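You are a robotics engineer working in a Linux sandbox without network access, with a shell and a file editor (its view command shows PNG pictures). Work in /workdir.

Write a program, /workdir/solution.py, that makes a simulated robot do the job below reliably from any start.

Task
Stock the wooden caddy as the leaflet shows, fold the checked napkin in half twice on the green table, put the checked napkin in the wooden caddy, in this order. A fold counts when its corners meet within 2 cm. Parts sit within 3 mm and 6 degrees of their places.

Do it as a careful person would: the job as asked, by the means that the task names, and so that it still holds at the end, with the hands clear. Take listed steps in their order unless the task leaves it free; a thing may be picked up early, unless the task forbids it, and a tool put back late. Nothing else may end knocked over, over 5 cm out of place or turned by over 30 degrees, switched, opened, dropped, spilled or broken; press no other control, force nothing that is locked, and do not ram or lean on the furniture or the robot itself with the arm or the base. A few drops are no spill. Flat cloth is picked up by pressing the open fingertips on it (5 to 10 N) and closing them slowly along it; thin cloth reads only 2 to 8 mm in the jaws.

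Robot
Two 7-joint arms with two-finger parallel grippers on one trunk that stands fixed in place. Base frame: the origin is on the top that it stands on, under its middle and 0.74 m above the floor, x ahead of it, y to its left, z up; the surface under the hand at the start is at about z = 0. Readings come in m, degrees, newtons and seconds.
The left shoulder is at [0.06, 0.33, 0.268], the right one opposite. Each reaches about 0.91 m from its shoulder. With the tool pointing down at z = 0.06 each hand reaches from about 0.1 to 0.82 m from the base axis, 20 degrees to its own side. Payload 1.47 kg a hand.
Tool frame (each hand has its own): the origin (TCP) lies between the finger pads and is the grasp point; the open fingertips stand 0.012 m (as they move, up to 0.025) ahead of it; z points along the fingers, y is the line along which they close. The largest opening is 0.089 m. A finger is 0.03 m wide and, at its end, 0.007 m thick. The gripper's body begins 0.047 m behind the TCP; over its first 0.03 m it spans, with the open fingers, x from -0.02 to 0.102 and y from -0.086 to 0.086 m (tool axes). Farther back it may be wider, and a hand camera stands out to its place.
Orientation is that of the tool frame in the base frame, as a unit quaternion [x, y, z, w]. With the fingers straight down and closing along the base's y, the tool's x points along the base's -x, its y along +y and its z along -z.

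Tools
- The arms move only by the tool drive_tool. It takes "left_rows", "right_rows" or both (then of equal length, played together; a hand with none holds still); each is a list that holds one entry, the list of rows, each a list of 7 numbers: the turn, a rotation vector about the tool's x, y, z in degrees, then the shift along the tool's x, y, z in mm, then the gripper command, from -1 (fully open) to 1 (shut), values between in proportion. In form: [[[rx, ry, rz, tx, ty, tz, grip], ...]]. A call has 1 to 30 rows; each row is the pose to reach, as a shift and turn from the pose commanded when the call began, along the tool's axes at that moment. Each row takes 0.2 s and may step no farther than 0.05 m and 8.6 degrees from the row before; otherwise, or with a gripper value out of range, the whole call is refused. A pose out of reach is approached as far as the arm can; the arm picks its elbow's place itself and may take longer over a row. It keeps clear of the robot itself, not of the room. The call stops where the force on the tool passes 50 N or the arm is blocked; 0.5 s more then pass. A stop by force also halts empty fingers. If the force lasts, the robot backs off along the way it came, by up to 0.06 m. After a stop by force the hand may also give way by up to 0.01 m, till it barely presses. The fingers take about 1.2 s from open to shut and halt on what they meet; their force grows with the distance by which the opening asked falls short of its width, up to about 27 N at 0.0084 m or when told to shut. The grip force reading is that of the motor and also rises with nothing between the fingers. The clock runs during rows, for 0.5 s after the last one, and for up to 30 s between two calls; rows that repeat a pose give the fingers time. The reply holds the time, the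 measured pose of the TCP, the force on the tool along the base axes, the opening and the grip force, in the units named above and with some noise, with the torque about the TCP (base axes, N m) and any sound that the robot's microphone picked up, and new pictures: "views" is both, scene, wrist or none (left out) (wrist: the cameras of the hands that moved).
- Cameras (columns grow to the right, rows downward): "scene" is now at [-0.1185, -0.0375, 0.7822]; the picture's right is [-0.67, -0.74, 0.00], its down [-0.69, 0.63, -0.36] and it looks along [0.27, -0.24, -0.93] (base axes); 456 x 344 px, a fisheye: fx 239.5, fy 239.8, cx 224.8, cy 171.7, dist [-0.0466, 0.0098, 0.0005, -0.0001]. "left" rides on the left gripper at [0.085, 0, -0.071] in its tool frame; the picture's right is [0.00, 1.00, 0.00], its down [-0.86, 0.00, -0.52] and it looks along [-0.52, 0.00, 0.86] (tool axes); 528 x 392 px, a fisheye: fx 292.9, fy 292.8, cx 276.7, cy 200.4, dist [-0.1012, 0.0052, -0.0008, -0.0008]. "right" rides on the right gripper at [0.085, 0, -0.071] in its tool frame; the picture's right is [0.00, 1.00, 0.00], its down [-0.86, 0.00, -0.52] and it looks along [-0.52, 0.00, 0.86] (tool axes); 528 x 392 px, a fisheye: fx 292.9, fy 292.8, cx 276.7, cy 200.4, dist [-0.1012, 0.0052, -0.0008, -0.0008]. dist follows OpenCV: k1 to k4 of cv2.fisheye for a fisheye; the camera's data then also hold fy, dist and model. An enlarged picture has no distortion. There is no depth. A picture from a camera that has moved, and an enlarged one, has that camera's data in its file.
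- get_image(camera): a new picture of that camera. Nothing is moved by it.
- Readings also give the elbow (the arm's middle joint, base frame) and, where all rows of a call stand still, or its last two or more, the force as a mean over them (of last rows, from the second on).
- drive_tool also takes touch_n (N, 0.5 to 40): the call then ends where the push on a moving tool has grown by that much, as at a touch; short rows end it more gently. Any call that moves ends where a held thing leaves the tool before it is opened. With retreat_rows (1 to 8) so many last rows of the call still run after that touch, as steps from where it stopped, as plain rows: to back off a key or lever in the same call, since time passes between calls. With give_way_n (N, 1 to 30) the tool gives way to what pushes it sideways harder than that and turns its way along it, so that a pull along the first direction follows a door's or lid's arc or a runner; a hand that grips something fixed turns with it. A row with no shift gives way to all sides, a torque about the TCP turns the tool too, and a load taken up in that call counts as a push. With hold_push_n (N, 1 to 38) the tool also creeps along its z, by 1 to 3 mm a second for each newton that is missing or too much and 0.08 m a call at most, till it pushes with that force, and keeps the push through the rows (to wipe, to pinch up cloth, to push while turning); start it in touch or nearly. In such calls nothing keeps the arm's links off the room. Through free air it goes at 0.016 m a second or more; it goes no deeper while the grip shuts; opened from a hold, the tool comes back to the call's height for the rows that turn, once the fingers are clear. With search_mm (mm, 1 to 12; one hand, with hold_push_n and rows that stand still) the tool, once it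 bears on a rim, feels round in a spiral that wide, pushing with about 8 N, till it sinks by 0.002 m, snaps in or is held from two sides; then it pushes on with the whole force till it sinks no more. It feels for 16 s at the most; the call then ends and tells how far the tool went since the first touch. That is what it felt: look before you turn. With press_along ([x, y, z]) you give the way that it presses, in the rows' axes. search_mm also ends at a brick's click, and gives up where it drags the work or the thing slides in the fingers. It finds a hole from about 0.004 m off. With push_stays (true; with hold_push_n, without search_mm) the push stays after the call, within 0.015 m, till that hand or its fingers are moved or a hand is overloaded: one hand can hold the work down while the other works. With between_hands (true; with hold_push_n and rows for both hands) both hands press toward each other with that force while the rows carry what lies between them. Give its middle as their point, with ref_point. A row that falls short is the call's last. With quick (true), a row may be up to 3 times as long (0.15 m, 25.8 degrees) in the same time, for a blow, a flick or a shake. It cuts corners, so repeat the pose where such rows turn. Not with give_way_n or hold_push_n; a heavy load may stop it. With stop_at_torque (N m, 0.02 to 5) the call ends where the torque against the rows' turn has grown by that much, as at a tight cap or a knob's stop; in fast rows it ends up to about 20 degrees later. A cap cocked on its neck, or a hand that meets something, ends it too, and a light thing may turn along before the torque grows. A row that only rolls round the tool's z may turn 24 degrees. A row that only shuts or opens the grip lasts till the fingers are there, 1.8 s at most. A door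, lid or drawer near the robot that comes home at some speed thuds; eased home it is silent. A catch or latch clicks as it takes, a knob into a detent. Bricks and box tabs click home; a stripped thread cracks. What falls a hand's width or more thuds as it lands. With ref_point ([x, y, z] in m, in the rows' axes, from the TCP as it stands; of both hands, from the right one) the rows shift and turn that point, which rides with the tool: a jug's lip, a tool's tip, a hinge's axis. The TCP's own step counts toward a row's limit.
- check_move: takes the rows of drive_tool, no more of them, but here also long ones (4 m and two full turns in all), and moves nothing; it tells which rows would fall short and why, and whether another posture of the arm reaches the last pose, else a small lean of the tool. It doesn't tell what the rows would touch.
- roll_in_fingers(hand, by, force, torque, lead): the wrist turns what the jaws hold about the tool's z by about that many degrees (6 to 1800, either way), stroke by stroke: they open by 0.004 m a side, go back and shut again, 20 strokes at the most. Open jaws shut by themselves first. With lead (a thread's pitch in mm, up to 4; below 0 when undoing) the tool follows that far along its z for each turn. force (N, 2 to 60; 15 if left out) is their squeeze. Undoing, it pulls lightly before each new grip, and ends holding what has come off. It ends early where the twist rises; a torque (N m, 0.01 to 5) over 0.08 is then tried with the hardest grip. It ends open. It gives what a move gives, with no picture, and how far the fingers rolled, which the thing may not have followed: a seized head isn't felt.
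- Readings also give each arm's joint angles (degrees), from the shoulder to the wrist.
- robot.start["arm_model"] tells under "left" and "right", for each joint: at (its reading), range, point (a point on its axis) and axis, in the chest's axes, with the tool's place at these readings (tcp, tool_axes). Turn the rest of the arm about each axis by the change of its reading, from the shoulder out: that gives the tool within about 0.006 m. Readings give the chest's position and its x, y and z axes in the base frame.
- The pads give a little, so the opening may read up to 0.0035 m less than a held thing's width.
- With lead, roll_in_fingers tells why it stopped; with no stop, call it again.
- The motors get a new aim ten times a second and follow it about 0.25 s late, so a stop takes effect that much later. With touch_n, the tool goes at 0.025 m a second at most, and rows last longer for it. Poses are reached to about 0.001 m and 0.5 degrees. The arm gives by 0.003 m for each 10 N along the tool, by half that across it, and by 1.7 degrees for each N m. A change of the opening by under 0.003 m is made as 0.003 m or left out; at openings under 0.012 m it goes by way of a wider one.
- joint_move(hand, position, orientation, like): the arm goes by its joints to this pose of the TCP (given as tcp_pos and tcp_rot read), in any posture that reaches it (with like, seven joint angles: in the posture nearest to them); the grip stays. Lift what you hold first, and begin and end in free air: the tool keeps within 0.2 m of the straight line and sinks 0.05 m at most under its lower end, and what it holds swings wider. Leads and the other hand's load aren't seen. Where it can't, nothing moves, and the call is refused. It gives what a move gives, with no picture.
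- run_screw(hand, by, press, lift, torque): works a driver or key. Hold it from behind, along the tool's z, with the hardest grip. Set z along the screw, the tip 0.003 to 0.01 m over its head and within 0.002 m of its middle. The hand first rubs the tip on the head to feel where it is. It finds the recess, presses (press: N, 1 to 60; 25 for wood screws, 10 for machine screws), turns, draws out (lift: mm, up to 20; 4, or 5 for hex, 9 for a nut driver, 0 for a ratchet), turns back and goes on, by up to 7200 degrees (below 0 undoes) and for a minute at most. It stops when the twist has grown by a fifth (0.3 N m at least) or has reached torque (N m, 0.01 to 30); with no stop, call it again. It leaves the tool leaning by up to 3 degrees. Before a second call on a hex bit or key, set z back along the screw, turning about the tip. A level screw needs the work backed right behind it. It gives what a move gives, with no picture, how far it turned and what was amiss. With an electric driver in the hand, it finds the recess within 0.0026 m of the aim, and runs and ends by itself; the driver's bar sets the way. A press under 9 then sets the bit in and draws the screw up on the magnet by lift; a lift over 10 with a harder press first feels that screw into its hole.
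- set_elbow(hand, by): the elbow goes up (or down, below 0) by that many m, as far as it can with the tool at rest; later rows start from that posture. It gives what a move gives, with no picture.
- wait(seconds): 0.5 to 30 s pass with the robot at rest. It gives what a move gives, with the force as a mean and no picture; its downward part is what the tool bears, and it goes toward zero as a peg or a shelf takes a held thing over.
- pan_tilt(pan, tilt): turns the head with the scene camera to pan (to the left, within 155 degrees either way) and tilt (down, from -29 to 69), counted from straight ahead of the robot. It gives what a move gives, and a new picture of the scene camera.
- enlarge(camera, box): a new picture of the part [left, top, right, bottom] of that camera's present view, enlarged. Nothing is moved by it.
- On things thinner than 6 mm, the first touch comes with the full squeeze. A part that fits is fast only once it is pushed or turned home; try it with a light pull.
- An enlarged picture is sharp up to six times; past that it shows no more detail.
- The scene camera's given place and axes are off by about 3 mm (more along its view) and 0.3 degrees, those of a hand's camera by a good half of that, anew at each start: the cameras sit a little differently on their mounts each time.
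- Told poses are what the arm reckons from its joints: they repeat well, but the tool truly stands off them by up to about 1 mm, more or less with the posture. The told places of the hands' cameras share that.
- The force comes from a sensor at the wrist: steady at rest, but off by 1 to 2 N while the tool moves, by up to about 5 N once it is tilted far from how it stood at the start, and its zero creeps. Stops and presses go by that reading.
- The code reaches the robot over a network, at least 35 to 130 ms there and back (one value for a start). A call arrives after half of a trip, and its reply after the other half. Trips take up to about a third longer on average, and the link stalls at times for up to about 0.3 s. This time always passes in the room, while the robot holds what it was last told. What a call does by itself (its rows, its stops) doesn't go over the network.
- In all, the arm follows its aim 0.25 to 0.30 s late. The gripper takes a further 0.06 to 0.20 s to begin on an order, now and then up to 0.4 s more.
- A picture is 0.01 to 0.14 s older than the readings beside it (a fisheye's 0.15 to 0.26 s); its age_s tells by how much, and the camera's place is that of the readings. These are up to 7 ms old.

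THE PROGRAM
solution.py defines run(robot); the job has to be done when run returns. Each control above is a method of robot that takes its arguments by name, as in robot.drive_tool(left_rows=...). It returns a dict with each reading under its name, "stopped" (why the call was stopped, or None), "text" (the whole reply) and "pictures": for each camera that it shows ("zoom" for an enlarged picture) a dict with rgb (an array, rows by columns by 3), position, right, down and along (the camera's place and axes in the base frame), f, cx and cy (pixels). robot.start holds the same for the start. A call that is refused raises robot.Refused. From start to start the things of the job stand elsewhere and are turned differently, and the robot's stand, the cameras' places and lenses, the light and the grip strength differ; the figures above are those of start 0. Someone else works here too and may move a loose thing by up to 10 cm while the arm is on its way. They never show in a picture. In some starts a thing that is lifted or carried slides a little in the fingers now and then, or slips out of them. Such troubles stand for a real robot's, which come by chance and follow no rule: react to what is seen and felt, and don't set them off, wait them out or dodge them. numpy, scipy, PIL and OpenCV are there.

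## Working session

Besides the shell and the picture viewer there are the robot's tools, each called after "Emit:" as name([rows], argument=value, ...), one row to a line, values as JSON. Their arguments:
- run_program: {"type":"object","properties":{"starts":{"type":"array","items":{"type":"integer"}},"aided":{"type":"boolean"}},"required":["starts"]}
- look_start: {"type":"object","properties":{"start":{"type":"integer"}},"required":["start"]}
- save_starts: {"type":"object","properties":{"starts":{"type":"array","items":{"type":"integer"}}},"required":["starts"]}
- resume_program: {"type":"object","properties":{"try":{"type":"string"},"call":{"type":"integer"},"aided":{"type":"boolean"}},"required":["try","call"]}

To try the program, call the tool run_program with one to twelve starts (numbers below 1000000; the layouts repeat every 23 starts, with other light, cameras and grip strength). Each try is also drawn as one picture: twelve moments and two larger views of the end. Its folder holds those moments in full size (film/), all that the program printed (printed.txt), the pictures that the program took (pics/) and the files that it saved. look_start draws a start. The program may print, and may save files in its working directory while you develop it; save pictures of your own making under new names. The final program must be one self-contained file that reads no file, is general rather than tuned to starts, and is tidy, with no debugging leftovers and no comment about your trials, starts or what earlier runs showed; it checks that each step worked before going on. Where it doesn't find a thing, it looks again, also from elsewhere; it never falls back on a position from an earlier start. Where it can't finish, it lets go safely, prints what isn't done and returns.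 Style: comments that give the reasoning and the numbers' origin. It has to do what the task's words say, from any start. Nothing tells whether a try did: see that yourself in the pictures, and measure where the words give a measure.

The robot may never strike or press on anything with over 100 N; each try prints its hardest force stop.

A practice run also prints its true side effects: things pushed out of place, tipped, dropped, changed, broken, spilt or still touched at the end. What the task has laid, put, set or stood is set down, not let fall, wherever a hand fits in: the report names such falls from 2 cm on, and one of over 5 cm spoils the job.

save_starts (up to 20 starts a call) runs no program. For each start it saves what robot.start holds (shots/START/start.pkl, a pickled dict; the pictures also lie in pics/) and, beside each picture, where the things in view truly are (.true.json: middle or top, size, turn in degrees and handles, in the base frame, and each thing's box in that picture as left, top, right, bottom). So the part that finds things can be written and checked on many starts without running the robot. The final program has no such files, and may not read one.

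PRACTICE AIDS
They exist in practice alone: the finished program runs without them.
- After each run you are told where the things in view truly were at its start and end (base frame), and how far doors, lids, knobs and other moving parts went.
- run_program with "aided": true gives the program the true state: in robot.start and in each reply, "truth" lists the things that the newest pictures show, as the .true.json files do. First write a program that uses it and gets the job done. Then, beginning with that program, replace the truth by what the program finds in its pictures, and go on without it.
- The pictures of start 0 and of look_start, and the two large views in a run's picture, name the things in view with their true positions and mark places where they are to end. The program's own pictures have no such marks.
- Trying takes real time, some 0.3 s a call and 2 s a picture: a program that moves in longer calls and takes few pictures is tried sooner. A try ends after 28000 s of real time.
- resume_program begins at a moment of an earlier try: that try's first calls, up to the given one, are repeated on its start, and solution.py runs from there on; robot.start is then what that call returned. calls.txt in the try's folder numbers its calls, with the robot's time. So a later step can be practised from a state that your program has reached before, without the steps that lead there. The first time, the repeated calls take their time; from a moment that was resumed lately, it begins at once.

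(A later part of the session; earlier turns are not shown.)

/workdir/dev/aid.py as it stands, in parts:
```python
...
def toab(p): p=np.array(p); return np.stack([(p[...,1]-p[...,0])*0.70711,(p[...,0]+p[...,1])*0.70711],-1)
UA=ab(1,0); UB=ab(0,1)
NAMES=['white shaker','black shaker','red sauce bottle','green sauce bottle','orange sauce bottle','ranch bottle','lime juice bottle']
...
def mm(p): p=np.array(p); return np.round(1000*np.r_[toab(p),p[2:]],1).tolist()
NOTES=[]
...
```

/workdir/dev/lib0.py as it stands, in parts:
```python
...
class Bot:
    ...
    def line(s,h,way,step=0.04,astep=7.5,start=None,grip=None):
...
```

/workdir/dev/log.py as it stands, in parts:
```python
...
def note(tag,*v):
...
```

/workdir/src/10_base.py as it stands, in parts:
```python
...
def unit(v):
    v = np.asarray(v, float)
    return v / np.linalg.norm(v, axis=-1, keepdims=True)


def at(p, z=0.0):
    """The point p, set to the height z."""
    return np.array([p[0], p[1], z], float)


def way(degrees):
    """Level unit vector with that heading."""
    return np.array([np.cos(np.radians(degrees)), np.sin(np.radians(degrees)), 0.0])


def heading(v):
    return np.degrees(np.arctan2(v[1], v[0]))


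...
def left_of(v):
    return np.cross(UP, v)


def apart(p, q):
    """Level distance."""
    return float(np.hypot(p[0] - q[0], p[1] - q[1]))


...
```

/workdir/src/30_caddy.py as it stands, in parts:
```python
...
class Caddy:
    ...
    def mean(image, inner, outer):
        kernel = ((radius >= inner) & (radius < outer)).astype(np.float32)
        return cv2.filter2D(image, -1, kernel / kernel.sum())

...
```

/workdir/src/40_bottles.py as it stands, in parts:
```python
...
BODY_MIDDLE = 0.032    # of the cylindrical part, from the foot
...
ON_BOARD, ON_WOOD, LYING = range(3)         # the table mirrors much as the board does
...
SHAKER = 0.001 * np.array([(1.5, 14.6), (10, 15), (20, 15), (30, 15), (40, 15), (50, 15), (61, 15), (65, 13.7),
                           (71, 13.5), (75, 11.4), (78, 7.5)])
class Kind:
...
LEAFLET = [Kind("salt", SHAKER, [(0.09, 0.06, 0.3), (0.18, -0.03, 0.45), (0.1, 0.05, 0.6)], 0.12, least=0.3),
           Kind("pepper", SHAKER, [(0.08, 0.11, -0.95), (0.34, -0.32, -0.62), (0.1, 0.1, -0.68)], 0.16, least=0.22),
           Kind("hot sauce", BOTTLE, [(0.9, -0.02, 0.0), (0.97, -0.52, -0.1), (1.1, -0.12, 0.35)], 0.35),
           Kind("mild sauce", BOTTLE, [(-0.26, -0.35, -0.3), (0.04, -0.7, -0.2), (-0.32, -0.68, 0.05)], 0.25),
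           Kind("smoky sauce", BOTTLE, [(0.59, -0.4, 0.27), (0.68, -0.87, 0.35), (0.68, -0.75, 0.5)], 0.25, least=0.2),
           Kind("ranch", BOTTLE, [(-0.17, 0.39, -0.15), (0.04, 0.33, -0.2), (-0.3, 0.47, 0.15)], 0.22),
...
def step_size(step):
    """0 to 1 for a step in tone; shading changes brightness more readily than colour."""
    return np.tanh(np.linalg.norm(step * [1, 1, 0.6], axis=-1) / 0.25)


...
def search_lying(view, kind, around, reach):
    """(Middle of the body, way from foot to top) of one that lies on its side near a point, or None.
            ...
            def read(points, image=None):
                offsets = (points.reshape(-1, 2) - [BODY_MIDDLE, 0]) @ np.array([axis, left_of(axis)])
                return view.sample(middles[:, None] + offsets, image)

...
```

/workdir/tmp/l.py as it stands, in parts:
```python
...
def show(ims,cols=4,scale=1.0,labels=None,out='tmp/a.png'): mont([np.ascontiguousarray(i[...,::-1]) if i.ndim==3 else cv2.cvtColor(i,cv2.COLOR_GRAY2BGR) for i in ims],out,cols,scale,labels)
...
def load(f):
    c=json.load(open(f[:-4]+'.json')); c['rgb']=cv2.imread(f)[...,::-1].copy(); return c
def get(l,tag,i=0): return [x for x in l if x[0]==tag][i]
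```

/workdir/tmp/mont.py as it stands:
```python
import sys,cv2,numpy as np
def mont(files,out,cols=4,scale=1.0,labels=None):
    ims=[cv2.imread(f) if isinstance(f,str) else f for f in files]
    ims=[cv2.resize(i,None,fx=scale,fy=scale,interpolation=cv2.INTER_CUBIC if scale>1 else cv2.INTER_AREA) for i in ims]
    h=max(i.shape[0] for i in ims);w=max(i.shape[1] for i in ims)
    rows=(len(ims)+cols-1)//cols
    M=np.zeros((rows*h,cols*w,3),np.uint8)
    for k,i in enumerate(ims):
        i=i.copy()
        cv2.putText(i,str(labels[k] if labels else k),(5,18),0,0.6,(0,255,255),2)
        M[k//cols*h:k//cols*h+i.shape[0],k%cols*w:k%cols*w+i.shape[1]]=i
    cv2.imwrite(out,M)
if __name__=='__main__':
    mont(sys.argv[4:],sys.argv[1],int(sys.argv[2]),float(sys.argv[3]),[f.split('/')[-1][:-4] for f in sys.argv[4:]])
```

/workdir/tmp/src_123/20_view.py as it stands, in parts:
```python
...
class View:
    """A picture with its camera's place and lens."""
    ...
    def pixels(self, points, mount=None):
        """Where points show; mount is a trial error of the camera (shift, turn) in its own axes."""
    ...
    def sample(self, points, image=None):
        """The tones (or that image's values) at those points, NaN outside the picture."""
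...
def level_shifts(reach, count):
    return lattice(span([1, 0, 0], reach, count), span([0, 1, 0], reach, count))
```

View /workdir/tmp/a.png

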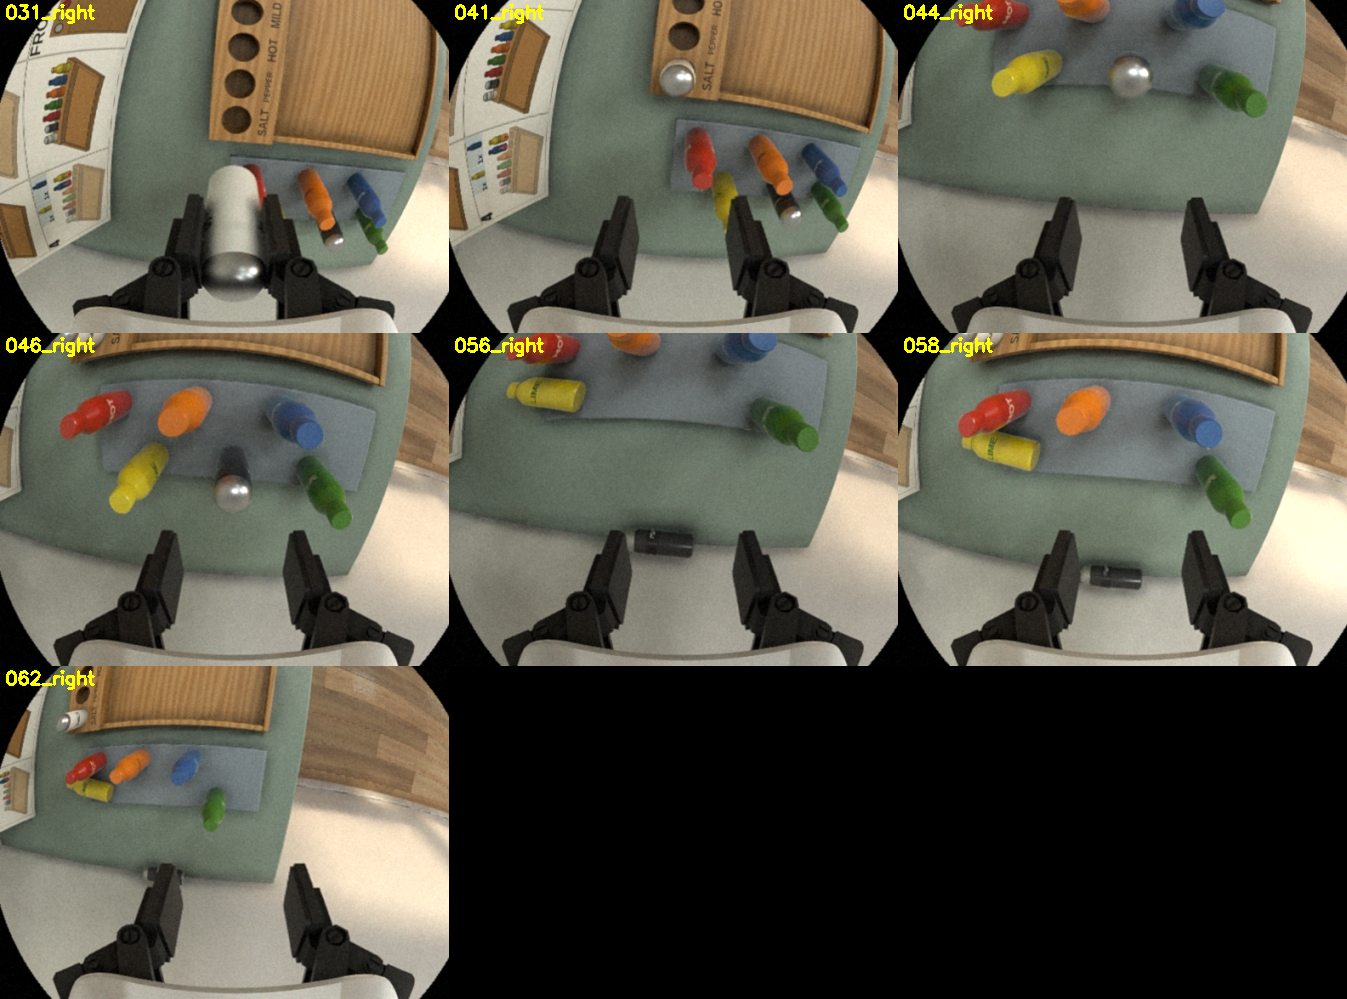

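```bash
cd /workdir && cat tmp/a5.py; cat tmp/l.py; cat dev/log.py; cat dev/aid.py; cat dev/res.py; cat dev/e33.py
```

```text
exec(open('tmp/l.py').read())
import time
from multiprocessing import Pool
def one(a):
    r,k=a
    L,N=pickle.load(open(f'runs/137_start{r}/log.pkl','rb')); c,p,t,h=L[-7+k]
    x=t.get(NAMES[k]); v=View(p); C=np.array(x['centre']); NOTES.clear(); t0=time.time()
    search_lying(v,LEAFLET[k],C,0.1); dt=time.time()-t0
    _,(kk,ra,m,ax,_)=NOTES[-1] if NOTES else (0,(0,0,C,way(0),0))
    im=np.clip(p['rgb']*1.2,0,255).astype(np.uint8).copy()
    q=v.pixels([m-0.032*ax,m,m+(LEAFLET[k].profile[-1,0]-0.032)*ax]).astype(int).tolist()
    cv2.line(im,q[0],q[2],(255,0,255),1); cv2.circle(im,q[2],3,(0,255,255),-1)
    u=v.pixels(C).astype(int); im=cv2.copyMakeBorder(im,75,75,75,75,0)[u[1]:u[1]+150,u[0]:u[0]+150]
    ce=m+(LEAFLET[k].profile[-1,0]/2-0.032)*ax-C
    sv=[]
    for j in (-10,-9,-8):
        NOTES.clear(); vv=View(L[j][1]); search_lying(vv,LEAFLET[k],at(L[j][3]['right'][0]),0.2)
        sv.append('%.2f@%3.0f'%(NOTES[-1][1][1],1000*apart(NOTES[-1][1][2],C)) if NOTES else '-')
    return cv2.resize(im,(200,200)),f"{r} t{x['tilt']} {ra:.2f}",f"{k} {r} t{x['tilt']:2} {ra:.2f} along {1000*ce@ax:.0f} side {1000*ce@left_of(ax):.0f} ang {(heading(ax)-x['yaw'])%180-90:.0f} {dt:.1f}s "+' '.join(sv)
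with Pool(2) as P: R=P.map(one,[(r,k) for k in range(7) for r in (178,188,190,191,192,193)])
print(*[x[2] for x in R],sep='\n'); show([x[0] for x in R],6,1,[x[1] for x in R])
import pickle,glob,sys,cv2,numpy as np
sys.path.insert(0,'/workdir/tmp')
from mont import mont
np.set_printoptions(precision=2,suppress=True,linewidth=170)
def src(*names):
    return ''.join(open(f).read() for f in sorted(glob.glob('/workdir/src/*.py')))+open('/workdir/dev/aid.py').read()
exec(src())
def logs(pat='runs/02[45]_*'):
    return {f.split('/')[1]:pickle.load(open(f,'rb')) for f in sorted(glob.glob(pat+'/log.pkl'))}
def show(ims,cols=4,scale=1.0,labels=None,out='tmp/a.png'): mont([np.ascontiguousarray(i[...,::-1]) if i.ndim==3 else cv2.cvtColor(i,cv2.COLOR_GRAY2BGR) for i in ims],out,cols,scale,labels)
import json
def load(f):
    c=json.load(open(f[:-4]+'.json')); c['rgb']=cv2.imread(f)[...,::-1].copy(); return c
def get(l,tag,i=0): return [x for x in l if x[0]==tag][i]
import pickle,traceback
import time; T0=time.time(); ELB=[]; LOG=[]; TR={}; RIG=[]; OUT=[]; TEXT=[]
_call=Rig.call
def call(s,tool,**kw):
    RIG[:]=[s]
    r=_call(s,tool,**kw); TR.update(things(r))
    TEXT.append((tool,{k:v for k,v in kw.items() if 'rows' not in k},[len(v[0]) for k,v in kw.items() if k.endswith('_rows')],r['text'],{h:(mm(s.pos(h)),s.read[h+'_joint angles'],s.width(h)) for h in HANDS}))
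    for c,p in (r.get('pictures') or {}).items(): LOG.append((c,p,things(r),{h:(s.pos(h),s.rot(h).as_quat()) for h in HANDS}))
    if 'leant' in r['text']: say(f'LEANT@{len(TEXT)}')
    if 'short by' in r['text']: say(f'short@{len(TEXT)}')
    if tool=='drive_tool' and 'hold_push_n' not in kw and min(np.linalg.norm(s.force(h)) for h in HANDS)>4.5: say(f'TOUCH@{len(TEXT)}')
    ELB.append((toab(r.get('right_elbow',[0,0,0]))[1],len(TEXT)))
    if 'search_mm' in kw: say('search')
    elif r.get('stopped') and 'touch_n' not in kw: say('STOP',r['stopped'][:70])
    return r
Rig.call=call
def say(*a): OUT.append(' '.join(map(str,a)))
def own(): return np.array(TR['checked napkin']['own_corners'])
def i3(v): return ','.join('%.0f'%x for x in v)
def err(p):
    if 'checked napkin' not in TR: return i3(mm(p)[:2])
    return p
def near(p):
    C=own(); k=np.argmin(np.linalg.norm(C-p,axis=1)); return f'{k}:{i3(mm(p-C[k])[:2])}'
def note(tag,*v):
    NOTES.append((tag,[vars(x) if hasattr(x,'__dict__') else x for x in v],len(LOG)))
    aided='checked napkin' in TR
    if tag=='pinch': say(f'{v[0][0]}w{v[1]*1000:.1f}[{i3(np.array(v[2])[::2]*1000)}:{v[3]*1000:.1f}]')
    elif tag=='width': say(f'D{v[0]*1000:.0f}')
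    elif tag=='corner': say(f'c{v[0][0]}({v[2]:.2f} {v[4]:.2f})')
    elif tag=='end': say(f'e{v[0][0]}({near(v[1]) if aided and v[0]=="right" else ""} {v[2]:.2f} {i3(v[3][:2])})')
    elif tag=='free': say(f'f({near(v[1]) if aided else ""} {v[2]:.2f} {i3(v[4][:2])})')
    elif tag=='top': say(f't({near(v[1]) if aided else ""} {v[2]:.2f} g{i3(mm(v[3])[:2])})')
    elif tag=='halves': say('H',i3(np.ravel(v[0])*1000))
    elif tag=='patch': say(f'P({i3(v[0].size*1000)} {v[0].filled:.2f})')
    elif tag=='mid': say('mid',i3(mm(v[1]-own()[2:].mean(0))[:2]) if aided else '')
    elif tag=='wood': say(f'W({i3(v[0].size*1000)})')
    elif tag=='lying':
        t=TR.get(NAMES[LEAFLET.index(v[0])]); say(f"\n L {v[0].name[:4]} {v[1]:.2f} {i3(mm(v[2])[:2])}", '%.0f'%heading(v[3]), f"[{i3(mm(t['centre']))} t{t['tilt']}]" if t else '') if v[1]>0.4 else 0
    elif tag=='rated':
        if v[1]<0.3: say(f'R{v[0].name[:4]}{v[1]:.2f}')
    elif tag in ('corners','stands'): pass
    else: say(tag,*v)
def stage(tag):
    if 'checked napkin' not in TR: return
    RIG[0].call('get_image',camera='scene'); C=own(); NOTES.append((tag,C,len(LOG)))
    g=max(np.linalg.norm(C[i]-C[j]) for i in range(4) for j in range(i))
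    if tag=='laid' and C[:,2].max()>0.05 and np.linalg.norm(C[0]-C[3])>0.1: return
    if tag in ('pinched2','hung','laid2','over2'): say(f'\n {tag}',i3(mm(C[3]-C[0])),i3(mm(C[2]-C[1])),'J%.0f'%RIG[0].read['right_joint angles'][6],'|')
    elif tag in ('clasped','lifted'): say(tag[0].upper(),i3([1000*(C[k]-RIG[0].tip('right'))@UA for k in (3,0,2,1)]))
    elif g>0.1: say(f'\n {tag}@{len(TEXT)} {i3(mm(C[3]-C[0])[:2])} {i3(mm(C[2]-C[1])[:2])} |')
    else: say(f'\n {tag}@{len(TEXT)} '+' '.join(i3(mm(C[k]-C[1])[:2]) for k in (2,3,0))+f' M{1000*g:.0f} |')
def finish():
    print(*OUT,'elb%.0f@%d'%(1000*min(ELB)[0],min(ELB)[1]),'real',round(time.time()-T0)); pickle.dump((LOG,NOTES),open('log.pkl','wb')); pickle.dump(TEXT,open('text.pkl','wb'))
def resumed(robot):
    w=Workplace(robot); w.rig.call('wait',seconds=0.5); w.rig.call('get_image',camera='scene'); LOG.clear()
    for h in HANDS: w.rig.opening[h]=0 if w.rig.width(h)<0.011 else w.rig.width(h)
    w.caddy=Caddy(ab(-0.5196,0.038),UA)
    return w,Folder(w)
def jaws(rig,hs=HANDS,r=75):
    for h in hs: rig.call('enlarge',camera=h,box=[277-r,235-r,277+r,235+r])

def ab(a,b,z=0.0): return np.array([(b-a)*0.70711,(a+b)*0.70711,z])
def toab(p): p=np.array(p); return np.stack([(p[...,1]-p[...,0])*0.70711,(p[...,0]+p[...,1])*0.70711],-1)
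UA=ab(1,0); UB=ab(0,1)
NAMES=['white shaker','black shaker','red sauce bottle','green sauce bottle','orange sauce bottle','ranch bottle','lime juice bottle']
def things(r):
    t=r.get('truth'); t=t.get('things',[]) if isinstance(t,dict) else t or []
    return {x['name']:x for x in t if 'centre' in x or 'own_corners' in x}
def mm(p): p=np.array(p); return np.round(1000*np.r_[toab(p),p[2:]],1).tolist()
NOTES=[]
def note(tag,*v): NOTES.append((tag,v))
TUNE={}
def T(k,d): return TUNE.get(k,d)
def stage(tag): pass
def st(rig,tag,h='right'):
    rig.call('get_image',camera='scene'); C=own(); t=rig.tip(h); say(f'\n {tag}',i3([1000*(C[k]-t)@UA for k in (3,0,2,1)]),'b',i3([1000*(C[k]-t)@UB for k in (3,0,2,1)]))
def folder(robot):
    w=Workplace(robot); w.rig.call('wait',seconds=0.5); w.rig.call('get_image',camera='scene'); LOG.clear()
    for h in HANDS: w.rig.opening[h]=0 if w.rig.width(h)<0.011 else w.rig.width(h)
    w.caddy=Caddy(ab(-0.5196,0.038),UA); return w,Folder(w)


def run(robot):
    try:
        w=Workplace(robot); rig=w.rig
        rng=np.random.default_rng(int(robot.start['pictures']['scene']['rgb'].astype(float).sum()))
        w.unfold_arms(); w.caddy=Caddy(ab(-0.5196,0.038),UA); s=Stocker(w); rig.swing('right',ab(-0.6,0.2,0.25),s.facing)
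        START=[ab(*x,0.008) for x in [(-.717,.297),(-.773,.180),(-.717,.064),(-.773,.258),(-.717,.141),(-.717,.219),(-.773,.103)]]
        TO=[(-.45,.13),(-.46,.26),(-.59,.13),(-.59,.26),(-.745,.08),(-.745,.18),(-.745,.28)]
        order=rng.permutation(7); 
        for n,k in enumerate(order):
            rig.go('right',at(START[k],0.16),down(s.facing),opening=0.055); rig.go('right',START[k]+0.056*UP); s.lift()
            to=ab(*TO[n]) if n<4 else START[k]
            rig.go('right',at(to,0.205)); rig.go('right',at(to,0.085),lean(down(s.facing),way(rng.uniform(0,360)),32)); rig.stay('right',opening=0.06); rig.go('right',at(to,0.205)); rig.go('right',at(to,0.205),down(s.facing))
        for sp in ((-.72,.16),(-.62,.16),(-.47,.24)): s.view_from(ab(*sp,0.28))
        for k in range(7):
            c=np.array(TR[NAMES[k]]['centre']); s.view_from(at(c,0.205)+0.05*s.facing)
        say(*[f"{TR[n]['tilt']}" for n in NAMES])
    except Trouble as e: say('TROUBLE',e)
    except Exception: say(traceback.format_exc()[-600:])
    finish()
```

```bash
cd /workdir && nproc && cat > tmp/b1.py <<'EOF'
exec(open('tmp/l.py').read())
D=[]
for f in sorted(glob.glob('runs/13[4-9]_*/log.pkl')):
    r=f.split('/')[1]
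    L,N=pickle.load(open(f,'rb'))
    for k in (0,1):
        seen=[]
        for i,(c,p,t,h) in enumerate(L):
            x=t.get(NAMES[k])
            if c!='right' or not x or x['tilt']<30: continue
            key=tuple(np.round(np.r_[p['position'],x['centre']]/0.02))
            if key in seen: continue
            seen.append(key)
            D.append((r,i,k,p,t,h))
pickle.dump(D,open('tmp/lying.pkl','wb'))
import collections
C=collections.defaultdict(list)
for r,i,k,p,t,h in D:
    x=t[NAMES[k]]; C[r,k,tuple(int(v) for v in np.round(np.array(mm(x['centre']))/10)),x['tilt']].append(i)
for k,v in C.items(): print(k,v)
EOF
python3 tmp/b1.py
```

```text
2
('136_start193', 0, (-67, 29, 4), 69) [7, 8, 9, 10, 11]
('136_start193', 0, (-45, 25, 2), 90) [12]
('136_start193', 0, (-46, 24, 2), 90) [13]
('137_start188', 0, (-43, 11, 2), 90) [0, 1, 2, 3, 4, 5, 6, 7, 8, 9]
('137_start190', 0, (-57, 27, 2), 90) [0, 1, 2, 3, 4, 5, 6, 7, 8, 9]
('137_start190', 1, (-75, 16, 2), 90) [0, 1, 2, 3, 4, 5, 6, 7, 8, 9]
('137_start191', 0, (-61, 11, 2), 90) [0, 1, 2, 3, 4, 5, 6, 7, 8, 9]
('137_start191', 1, (-43, 25, 2), 90) [0, 1, 2, 3, 4, 5, 6, 7, 8, 9]
('137_start192', 0, (-69, 29, 3), 78) [0, 1, 2, 3, 4, 5, 6, 7, 8, 9]
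('137_start192', 1, (-43, 27, 2), 90) [0, 1, 2, 3, 4, 5, 6, 7, 8, 9]
('137_start193', 1, (-75, 19, 2), 90) [0, 1, 2, 3, 4, 5, 6, 7, 8, 9]
('138_start188', 0, (-74, 26, 2), 90) [7, 8, 9, 10, 11, 12, 13, 14, 15]
('138_start188', 0, (-73, 25, 2), 90) [17, 18, 19, 20, 21, 22, 23, 24, 26, 27, 30, 32, 33, 34, 35, 36, 37, 38, 39]
('138_start195', 1, (-83, 18, 2), 90) [11, 12, 13, 14]
('138_start195', 1, (-46, 24, 2), 90) [15]
('139_start178', 1, (-83, 14, 2), 98) [15, 16, 17, 18, 19, 20, 21, 22, 23, 24]
('139_start188', 1, (-79, 16, 2), 90) [11, 12, 13, 14, 15, 16, 17, 18, 19, 20, 21, 22]
('139_start195', 1, (-92, 18, 2), 90) [15, 16, 17, 18, 19, 20, 21, 22, 23, 24, 25, 31, 33]
('139_start196', 1, (-74, 11, 2), 90) [11, 12, 13, 14, 15, 16, 17, 18, 19, 20, 21, 22]
('139_start197', 0, (-652, -743, -6074), 89) [7, 8, 9, 10, 11, 12, 13, 14, 15, 16]
```

```bash
cd /workdir && cat > tmp/b2.py <<'EOF'
exec(open('tmp/l.py').read())
D=pickle.load(open('tmp/lying.pkl','rb'))
ims=[];lab=[]
want={('138_start195',11),('138_start195',13),('139_start178',15),('139_start178',16),('139_start178',17),('139_start178',18),('139_start188',11),('139_start188',12),('139_start188',13),('139_start188',14),('139_start196',11),('139_start196',12),('139_start196',13),('139_start196',14),('139_start195',15),('139_start195',17),('137_start190',7),('137_start193',7),('137_start191',4),('137_start192',4)}
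for r,i,k,p,t,h in D:
    if k==1 and (r,i) in want:
        v=View(p); x=t[NAMES[k]]; C=np.array(x['centre']); im=np.clip(p['rgb']*1.2,0,255).astype(np.uint8).copy()
        u=v.pixels(C).astype(int); cv2.circle(im,tuple(u.tolist()),2,(255,0,255),-1)
        im=cv2.copyMakeBorder(im,120,120,120,120,0)[u[1]+30:u[1]+210,u[0]:u[0]+240]
        ims.append(im); lab.append(f'{r} {i}')
        print(r,i,mm(v.eye),mm(C),x['yaw'],np.median(v.sample(C+0.01*unit(v.eye-C)+level_shifts(0.006,5)),0))
show(ims,5,1.15,lab)
EOF
python3 tmp/b2.py
```

```text
137_start190 7 [-383.7, 257.2, 275.6] [-753.8, 158.4, 23.0] 49.0 [ 0.1   0.05 -0.91]
137_start191 4 [-396.7, 249.0, 276.2] [-431.3, 253.1, 21.0] 20.0 [ 0.11  0.1  -0.76]
137_start192 4 [-397.4, 262.2, 276.2] [-432.8, 265.9, 21.0] 53.0 [ 0.09  0.11 -0.67]
137_start193 7 [-681.2, 98.4, 276.3] [-753.1, 187.4, 23.0] -134.0 [ 0.09  0.07 -0.61]
138_start195 11 [-749.0, 179.3, 232.4] [-834.4, 175.4, 15.0] 45.0 [ 0.11  0.07 -0.7 ]
138_start195 13 [-634.8, 273.9, 353.1] [-834.4, 175.4, 15.0] 45.0 [ 0.1   0.07 -0.72]
139_start178 15 [-750.0, 175.9, 231.1] [-829.4, 139.3, 18.0] -130.0 [ 0.16  0.03 -0.38]
139_start178 16 [-688.9, 170.7, 231.2] [-829.4, 139.3, 18.0] -130.0 [ 0.18  0.01 -0.29]
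139_start178 17 [-635.5, 268.8, 350.3] [-829.4, 139.3, 18.0] -130.0 [ 0.16  0.01 -0.41]
139_start178 18 [-535.2, 150.4, 350.1] [-829.4, 139.3, 18.0] -130.0 [ 0.17 -0.   -0.31]
139_start188 11 [-755.2, 177.9, 230.6] [-787.0, 157.7, 23.0] 166.0 [ 0.12  0.08 -0.79]
139_start188 12 [-694.4, 171.4, 229.8] [-787.0, 157.7, 23.0] 166.0 [ 0.16  0.05 -0.72]
139_start188 13 [-637.0, 270.4, 350.2] [-787.0, 157.7, 23.0] 166.0 [ 0.16  0.01 -0.73]
139_start188 14 [-536.8, 150.3, 350.6] [-787.0, 157.7, 23.0] 166.0 [ 0.16  0.06 -0.87]
139_start195 15 [-748.5, 179.5, 230.0] [-924.2, 177.5, 15.0] -21.0 [ 0.11  0.06 -0.76]
139_start195 17 [-634.0, 274.8, 351.3] [-924.2, 177.5, 15.0] -21.0 [ 0.18 -0.01 -1.06]
139_start196 11 [-751.2, 177.5, 232.0] [-738.2, 113.1, 23.0] 101.0 [ 0.11  0.06 -0.83]
139_start196 12 [-690.9, 171.2, 231.1] [-738.2, 113.1, 23.0] 101.0 [ 0.58 -0.4   0.34]
139_start196 13 [-635.1, 271.4, 351.3] [-738.2, 113.1, 23.0] 101.0 [ 0.68 -0.82  0.5 ]
139_start196 14 [-533.3, 152.9, 350.6] [-738.2, 113.1, 23.0] 101.0 [ 0.17  0.03 -0.72]
```

View /workdir/tmp/a.png

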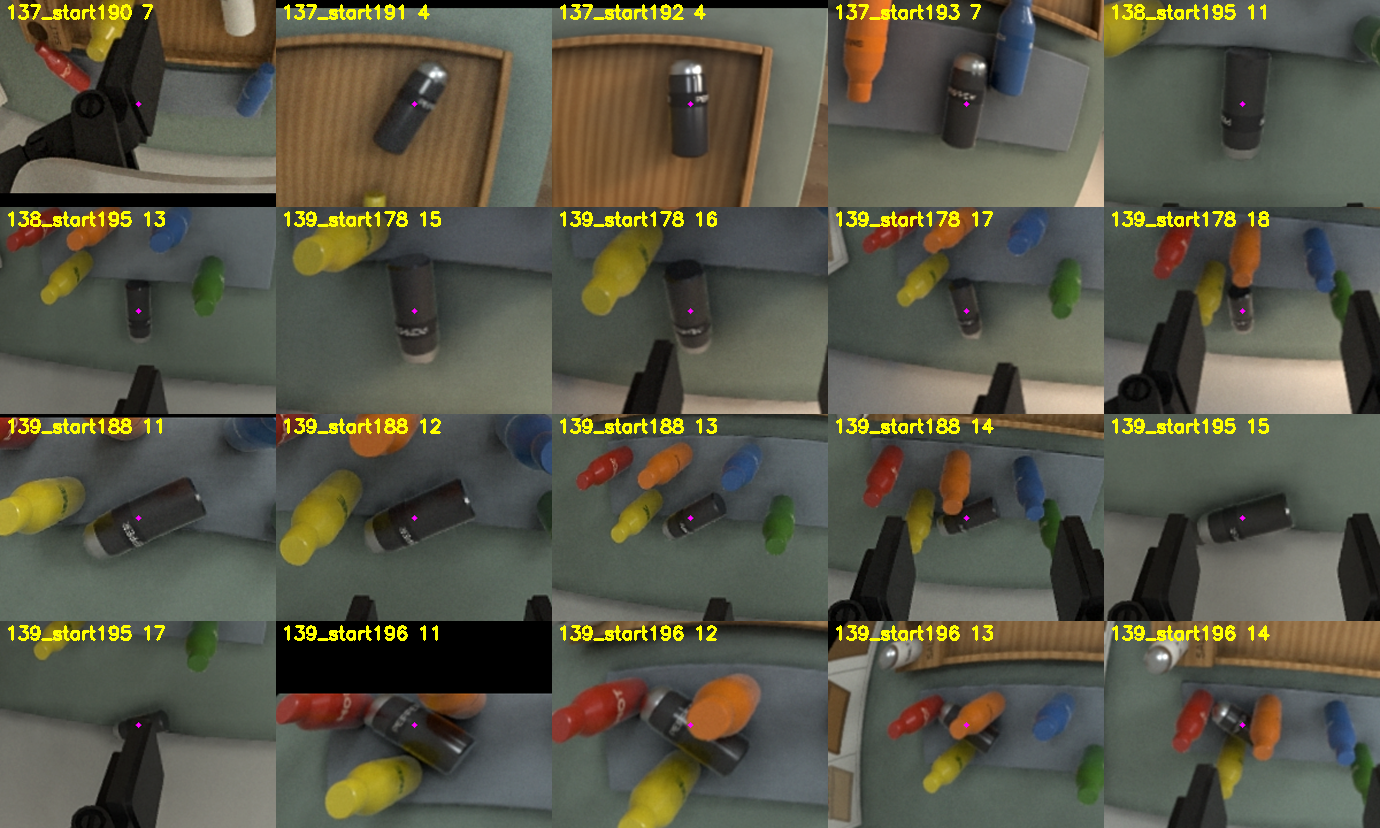

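```bash
cd /workdir && cat > tmp/b3.py <<'EOF'
exec(open('tmp/l.py').read())
import os
if os.path.exists('tmp/new.py'): exec(open('tmp/new.py').read())
from multiprocessing import Pool
D=pickle.load(open('tmp/lying.pkl','rb'))
K=int(sys.argv[1])
def one(a):
    r,i,k,p,t,h=a
    v=View(p); x=t[NAMES[k]]; C=np.array(x['centre']); tcp=h['right'][0]
    around=at(tcp)+0.06*UA*(tcp[2]<0.25) 
    if abs(toab(around)[0]-toab(C)[0])>0.25 or abs(toab(around)[1]-toab(C)[1])>0.2: return None
    out=[]
    for ar,reach in ((C,0.02),(around,0.2)):
        NOTES.clear(); search_lying(v,LEAFLET[k],ar,reach)
        out.append(NOTES[-1][1][1:4] if NOTES else (0,C,way(0)))
    im=np.clip(p['rgb']*1.2,0,255).astype(np.uint8).copy()
    for (ra,m,ax),col in zip(out,((0,255,0),(255,0,255))):
        q=v.pixels([m-0.032*ax,m,m+0.046*ax]).astype(int).tolist()
        cv2.line(im,q[0],q[2],col,2); cv2.circle(im,q[2],4,col,-1)
    (r0,m0,a0),(r1,m1,a1)=out
    ce=m0+0.008*a0-C
    return im,f"{r[:3]}_{r[-3:]} {i} {r0:.2f} {r1:.2f}",f"{r} {i} z{tcp[2]:.2f} off{1000*apart(v.eye,C):4.0f} true {r0:.2f} along {1000*ce@a0:3.0f} side {1000*ce@left_of(a0):3.0f} ang {(heading(a0)-x['yaw'])%180-90:3.0f} | best {r1:.2f} {1000*apart(m1,C):.0f}",apart(m1,C)>0.025
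with Pool(2) as P: R=[x for x in P.map(one,[d for d in D if d[2]==K and d[4][NAMES[K]]['centre'][2]>0]) if x]
print(*[x[2] for x in R],sep='\n')
R=[x for x in R if x[3]][:20]
if R: show([x[0] for x in R],5,0.52,[x[1] for x in R])
EOF
rm -f tmp/new.py; time python3 tmp/b3.py 1
```

```text
137_start190 0 z0.28 off 118 true 0.79 along   0 side  -1 ang  -1 | best 0.79 7
137_start190 1 z0.28 off 218 true 0.73 along  -1 side  -3 ang   1 | best 0.73 9
137_start190 3 z0.20 off 248 true 0.54 along  15 side  -1 ang -39 | best 0.61 85
137_start190 4 z0.20 off  36 true 0.73 along   2 side  -4 ang  -3 | best 0.73 7
137_start190 5 z0.21 off 138 true 0.83 along   1 side  -1 ang  -3 | best 0.83 7
137_start190 8 z0.20 off 171 true 0.80 along  -1 side   1 ang  -1 | best 0.80 9
137_start190 9 z0.20 off 205 true 0.72 along  -3 side  -3 ang  -1 | best 0.72 12
137_start191 1 z0.28 off 147 true 0.01 along  28 side  16 ang -10 | best 0.55 272
137_start191 2 z0.28 off  50 true 0.84 along  -1 side  -1 ang  -4 | best 0.84 9
137_start191 3 z0.21 off 208 true 0.00 along   8 side   0 ang  70 | best 0.51 275
137_start191 4 z0.21 off  35 true 0.89 along  -2 side  -1 ang  -4 | best 0.88 10
137_start191 5 z0.20 off 150 true 0.87 along   1 side   0 ang   0 | best 0.85 8
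137_start191 9 z0.21 off  94 true 0.00 along   8 side   0 ang  70 | best 0.69 279
137_start192 1 z0.28 off 153 true 0.06 along   3 side -29 ang -85 | best 0.49 244
137_start192 2 z0.28 off  59 true 0.77 along  -0 side   2 ang   3 | best 0.77 9
137_start192 4 z0.21 off  36 true 0.82 along  -0 side  -1 ang  -3 | best 0.84 8
137_start192 5 z0.20 off 154 true 0.00 along   8 side   0 ang  37 | best 0.50 245
137_start192 7 z0.21 off 188 true 0.00 along   8 side   0 ang  37 | best 0.47 246
137_start192 9 z0.21 off 149 true 0.71 along   1 side   2 ang   3 | best 0.71 8
137_start193 0 z0.28 off 124 true 0.80 along   2 side   1 ang  -8 | best 0.80 7
137_start193 1 z0.28 off 222 true 0.78 along  -1 side  -1 ang  -6 | best 0.78 10
137_start193 3 z0.21 off 222 true 0.80 along  -3 side  -2 ang  -6 | best 0.80 11
137_start193 4 z0.20 off  37 true 0.81 along   3 side   0 ang  -6 | best 0.81 5
137_start193 6 z0.20 off 207 true 0.77 along  -4 side  -1 ang  -2 | best 0.77 12
137_start193 7 z0.20 off 114 true 0.81 along   2 side   1 ang -12 | best 0.82 7
137_start193 8 z0.21 off 101 true 0.76 along  -1 side   2 ang  -8 | best 0.77 7
138_start195 11 z0.16 off  86 true 0.67 along   4 side   1 ang  -1 | best 0.71 13
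138_start195 12 z0.16 off 147 true 0.75 along   9 side   1 ang   1 | best 0.74 2
138_start195 13 z0.28 off 223 true 0.77 along  10 side  -2 ang   3 | best 0.77 2
138_start195 14 z0.20 off  52 true 0.72 along   1 side   1 ang   1 | best 0.71 6
138_start195 15 z0.21 off  35 true 0.94 along   0 side   2 ang  -1 | best 0.94 8
139_start178 15 z0.16 off  87 true 0.60 along  30 side  -1 ang  26 | best 0.66 67
139_start178 16 z0.16 off 144 true 0.52 along  24 side  -2 ang  18 | best 0.53 52
139_start178 17 z0.28 off 233 true 0.67 along  10 side  -1 ang  -2 | best 0.67 3
139_start178 18 z0.28 off 294 true 0.40 along  23 side  -0 ang  12 | best 0.62 102
139_start178 19 z0.28 off 321 true 0.58 along   9 side  -4 ang   8 | best 0.64 50
139_start178 24 z0.28 off 194 true 0.61 along  24 side   3 ang  10 | best 0.61 16
139_start188 11 z0.16 off  38 true 0.64 along  12 side  -6 ang   4 | best 0.73 8
139_start188 12 z0.16 off  94 true 0.64 along   3 side   5 ang  -8 | best 0.66 31
139_start188 13 z0.28 off 188 true 0.68 along  12 side -27 ang -36 | best 0.66 32
139_start188 14 z0.28 off 250 true 0.56 along   4 side   2 ang   4 | best 0.62 82
139_start188 15 z0.28 off 274 true 0.67 along  14 side -18 ang -66 | best 0.67 19
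139_start188 17 z0.21 off 120 true 0.71 along   1 side   1 ang  -2 | best 0.70 48
139_start188 18 z0.20 off  78 true 0.70 along   1 side   1 ang  -2 | best 0.67 48
139_start188 22 z0.28 off 151 true 0.62 along  11 side -24 ang -18 | best 0.64 28
139_start195 15 z0.16 off 176 true 0.85 along   2 side  -2 ang   1 | best 0.85 7
139_start195 16 z0.16 off 236 true 0.81 along   1 side  -2 ang  -5 | best 0.80 7
139_start195 17 z0.28 off 306 true 0.43 along  -6 side  -5 ang  -3 | best 0.54 246
139_start195 24 z0.28 off 291 true 0.73 along   2 side  -4 ang   1 | best 0.73 8
139_start195 25 z0.20 off 129 true 0.86 along  -2 side  -3 ang  -3 | best 0.86 10
139_start195 31 z0.22 off 118 true 0.74 along   3 side   6 ang  -3 | best 0.73 8
139_start195 33 z0.22 off 126 true 0.72 along   1 side  -3 ang  -3 | best 0.72 8
139_start196 11 z0.16 off  66 true 0.77 along -13 side   0 ang  47 | best 0.77 22
139_start196 12 z0.16 off  75 true 0.62 along  -2 side -14 ang -55 | best 0.66 43
139_start196 13 z0.28 off 189 true 0.44 along  17 side -28 ang -61 | best 0.66 50
139_start196 14 z0.28 off 209 true 0.66 along  -9 side  -9 ang -69 | best 0.71 43
139_start196 15 z0.20 off  43 true 0.58 along  -8 side   6 ang  37 | best 0.69 51
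139_start196 16 z0.28 off 257 true 0.54 along  -6 side  22 ang -79 | best 0.66 46
139_start196 18 z0.21 off  80 true 0.63 along -10 side   7 ang  47 | best 0.65 40
139_start196 22 z0.28 off 111 true 0.66 along -18 side   9 ang  63 | best 0.61 41
real	0m15.571s
user	0m29.234s
sys	0m0.570s
```

View /workdir/tmp/a.png

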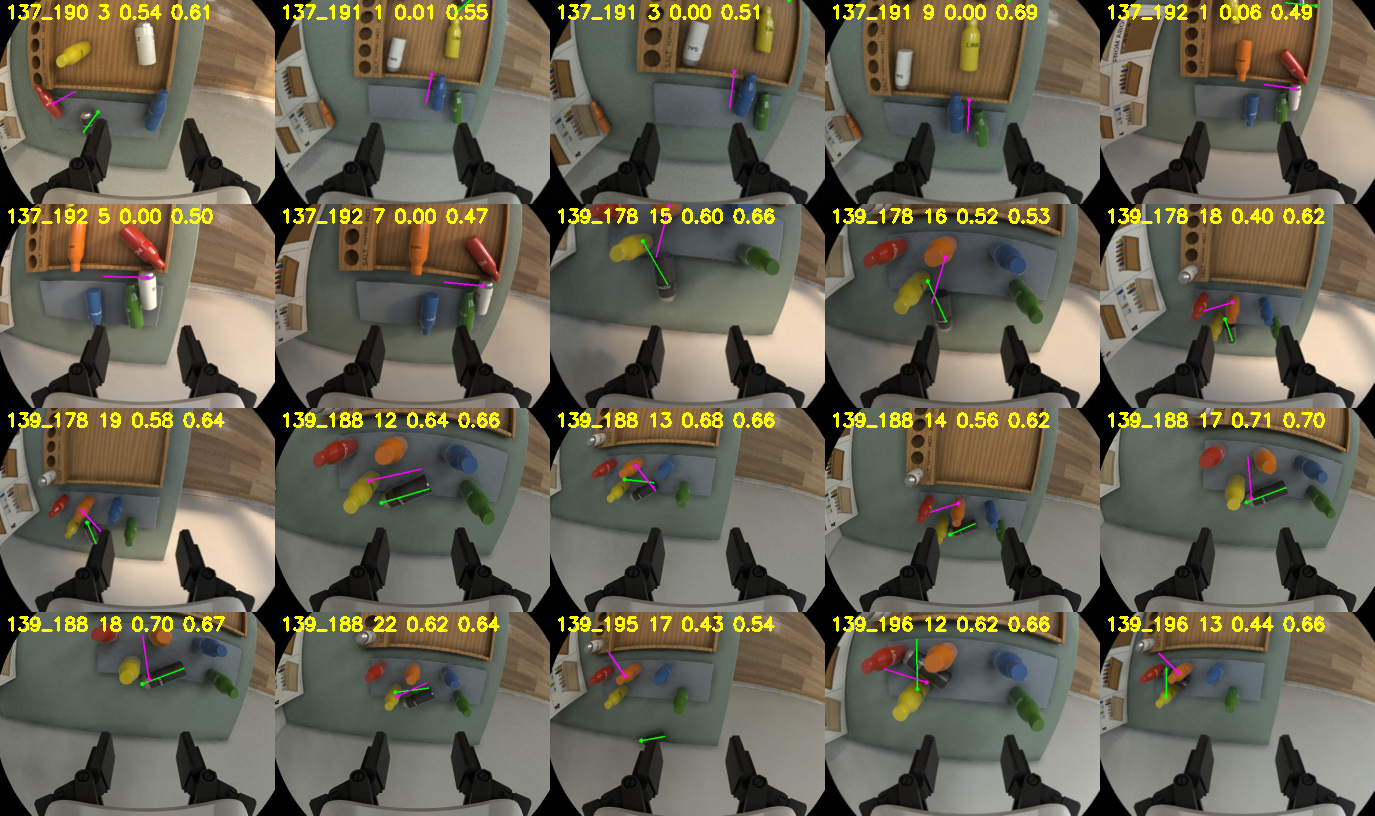

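```bash
cd /workdir && cat > tmp/new.py <<'EOF'
PV=dict(gain=2,sp=None,tone=None,ins=0,z=0.024,seam=1.5,dome=0,sig=0)
def search_lying(view, kind, around, reach):
    P=PV
    tone=kind.tones[LYING] if P['tone'] is None else np.array(P['tone']); sp=kind.spread if P['sp'] is None else np.array(P['sp'])
    alike = np.minimum(P['gain'] * np.exp(-np.sum(((view.tone-tone)/sp)**2,-1)), 1).astype(np.float32)
    body, neck = np.split(kind.profile, [7])
    row, top = np.linspace(-0.005, 0.005, 3), kind.profile[-1, 0]
    outline = [(part * [1, side], [0, side]) for part in (body, neck) for side in (1, -1)]
    outline += [(np.c_[np.full(3, level), row], [s, 0]) for level,s in ((0,-1), (top,1))]
    if kind.profile is SHAKER:              # the seam under the steel top tells its ends apart
        outline[2:4] = [(np.c_[np.full(3, 0.064), 2 * row], [P['seam'], 0])] * 2
    filling = [np.array([(level + 2 * up, 1.6 * side) for up in row for side in row]) for level in (0.014, 0.032, 0.05)]
    def best(middles, turns):
        middles = middles[view.sample(middles, alike) > 0.5]
        fits = [(0, around, None)]
        for axis in map(way, turns if len(middles) else []):
            def read(points, image=None):
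                offsets = (points.reshape(-1, 2) - [BODY_MIDDLE, 0]) @ np.array([axis, left_of(axis)])
                return view.sample(middles[:, None] + offsets, image)
            filled = np.nan_to_num([read(third, alike).mean(1) for third in filling])
            edges=[]
            for n,(part, normal) in enumerate(outline):
                o,i=part + 0.003 * np.array(normal),part - 0.003 * np.array(normal)
                e=step_size(read(o) - read(i))
                if P['ins'] and n in (0,1,4): e=e*read(i,alike)**P['ins']
                if P['dome'] and n in (2,3,5):
                    t=read(o if n!=5 else i); e=e*np.exp(-np.sum(((t[...,:2]-[0.15,0])/P['dome'])**2,-1))
                edges.append(e.mean(1))
            edges = np.nan_to_num(edges)
            ratings = (filled.min(0) + filled.mean(0)) / 2 * edges.mean(0)
            fits.append((ratings.max(), middles[np.argmax(ratings)], axis))
        return max(fits, key=lambda fit: fit[0])
    rating, middle, axis = best(at(around, P['z']) + level_shifts(reach, int(reach / 0.002)), range(0, 360, 10))
    if rating:
        rating, middle, axis = best(middle + level_shifts(0.005, 11), heading(axis) + np.arange(-10, 11, 2))
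        note('lying', kind, rating, middle, axis, 0)  # DEV
EOF
cat > tmp/b4.py <<'EOF'
exec(open('tmp/l.py').read())
exec(open('tmp/new.py').read())
from multiprocessing import Pool
D=pickle.load(open('tmp/lying.pkl','rb'))
K=int(sys.argv[1])
D=[d for d in D if d[2]==K and d[4][NAMES[K]]['centre'][2]>0]
def ok(d):
    C=np.array(d[4][NAMES[K]]['centre']); tcp=d[5]['right'][0]; around=at(tcp)+0.06*UA*(tcp[2]<0.25)
    return np.all(np.abs(toab(around)-toab(C))<[0.25,0.2])
D=[d for d in D if ok(d)]
V=[View(d[3]) for d in D]
base=dict(PV)
def one(a):
    j,P=a; PV.update(base); PV.update(P)
    r,i,k,p,t,h=D[j]; v=V[j]; x=t[NAMES[k]]; C=np.array(x['centre']); tcp=h['right'][0]
    around=at(tcp)+0.06*UA*(tcp[2]<0.25)
    NOTES.clear(); search_lying(v,LEAFLET[k],around,0.2)
    ra,m,ax=NOTES[-1][1][1:4] if NOTES else (0,C,way(0))
    ce=m+0.008*ax-C
    good=abs(ce@left_of(ax))<0.008 and abs(ce@ax)<0.016
    return ra,good,apart(m,C)>0.03,r[-3:]+':%d'%i,ce@ax
with Pool(2) as Pl:
    for P in eval(sys.argv[2]):
        R=Pl.map(one,[(j,P) for j in range(len(D))])
        g=np.array([x[0] for x in R if x[1]]); f=sorted([(round(x[0],2),x[3]) for x in R if not x[1] and x[2]])[::-1]; n=sorted([(round(x[0],2),x[3]) for x in R if not x[1] and not x[2]])[::-1]
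        print(P,'good',len(g),'of',len(R),np.percentile(g,[0,10,25,50]),'\n   far',*['%.2f@%s'%x for x in f[:4]],'\n   near',*['%.2f@%s'%x for x in n[:6]])
EOF
time python3 tmp/b4.py 1 "[{},dict(tone=(0.13,0.06,-0.7),sp=(0.13,0.11,0.5)),dict(tone=(0.13,0.06,-0.7),sp=(0.13,0.11,0.5),gain=1.5,ins=1),dict(tone=(0.13,0.06,-0.7),sp=(0.13,0.11,0.5),gain=1.5,ins=1,dome=0.4),dict(tone=(0.14,0.04,-0.75),sp=(0.13,0.13,0.5),gain=1.5,ins=0.5,dome=0.4),dict(ins=1,dome=0.4)]"
```

```text
{} good 33 of 60 [0.67 0.71 0.73 0.77] 
   far 0.71@196:14 0.70@188:17 0.69@196:15 0.69@191:9 
   near 0.67@188:15 0.64@188:22 0.61@178:24
{'tone': (0.13, 0.06, -0.7), 'sp': (0.13, 0.11, 0.5)} good 43 of 60 [0.54 0.6  0.7  0.74] 
   far 0.62@196:15 0.61@188:14 0.61@178:18 0.57@196:12 
   near 0.67@188:15 0.51@178:16 0.42@196:16 0.39@195:17
{'tone': (0.13, 0.06, -0.7), 'sp': (0.13, 0.11, 0.5), 'gain': 1.5, 'ins': 1} good 38 of 60 [0.36 0.51 0.61 0.68] 
   far 0.47@188:14 0.46@196:15 0.41@178:18 0.40@196:12 
   near 0.54@188:15 0.47@196:14 0.44@188:13 0.42@196:22 0.39@178:15 0.37@178:24
{'tone': (0.13, 0.06, -0.7), 'sp': (0.13, 0.11, 0.5), 'gain': 1.5, 'ins': 1, 'dome': 0.4} good 40 of 60 [0.32 0.41 0.54 0.65] 
   far 0.47@196:11 0.46@196:14 0.39@196:12 0.37@196:15 
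   near 0.46@188:15 0.32@190:3 0.28@195:17 0.21@196:16
{'tone': (0.14, 0.04, -0.75), 'sp': (0.13, 0.13, 0.5), 'gain': 1.5, 'ins': 0.5, 'dome': 0.4} good 42 of 60 [0.3  0.45 0.55 0.63] 
   far 0.49@196:12 0.46@196:11 0.43@196:14 0.41@178:16 
   near 0.46@188:15 0.38@190:3 0.20@196:16
{'ins': 1, 'dome': 0.4} good 39 of 60 [0.37 0.52 0.62 0.7 ] 
   far 0.65@196:14 0.62@196:11 0.58@196:18 0.55@196:22 
   near 0.58@188:22 0.52@188:15 0.49@188:12
real	0m56.520s
user	1m45.787s
sys	0m1.283s
```

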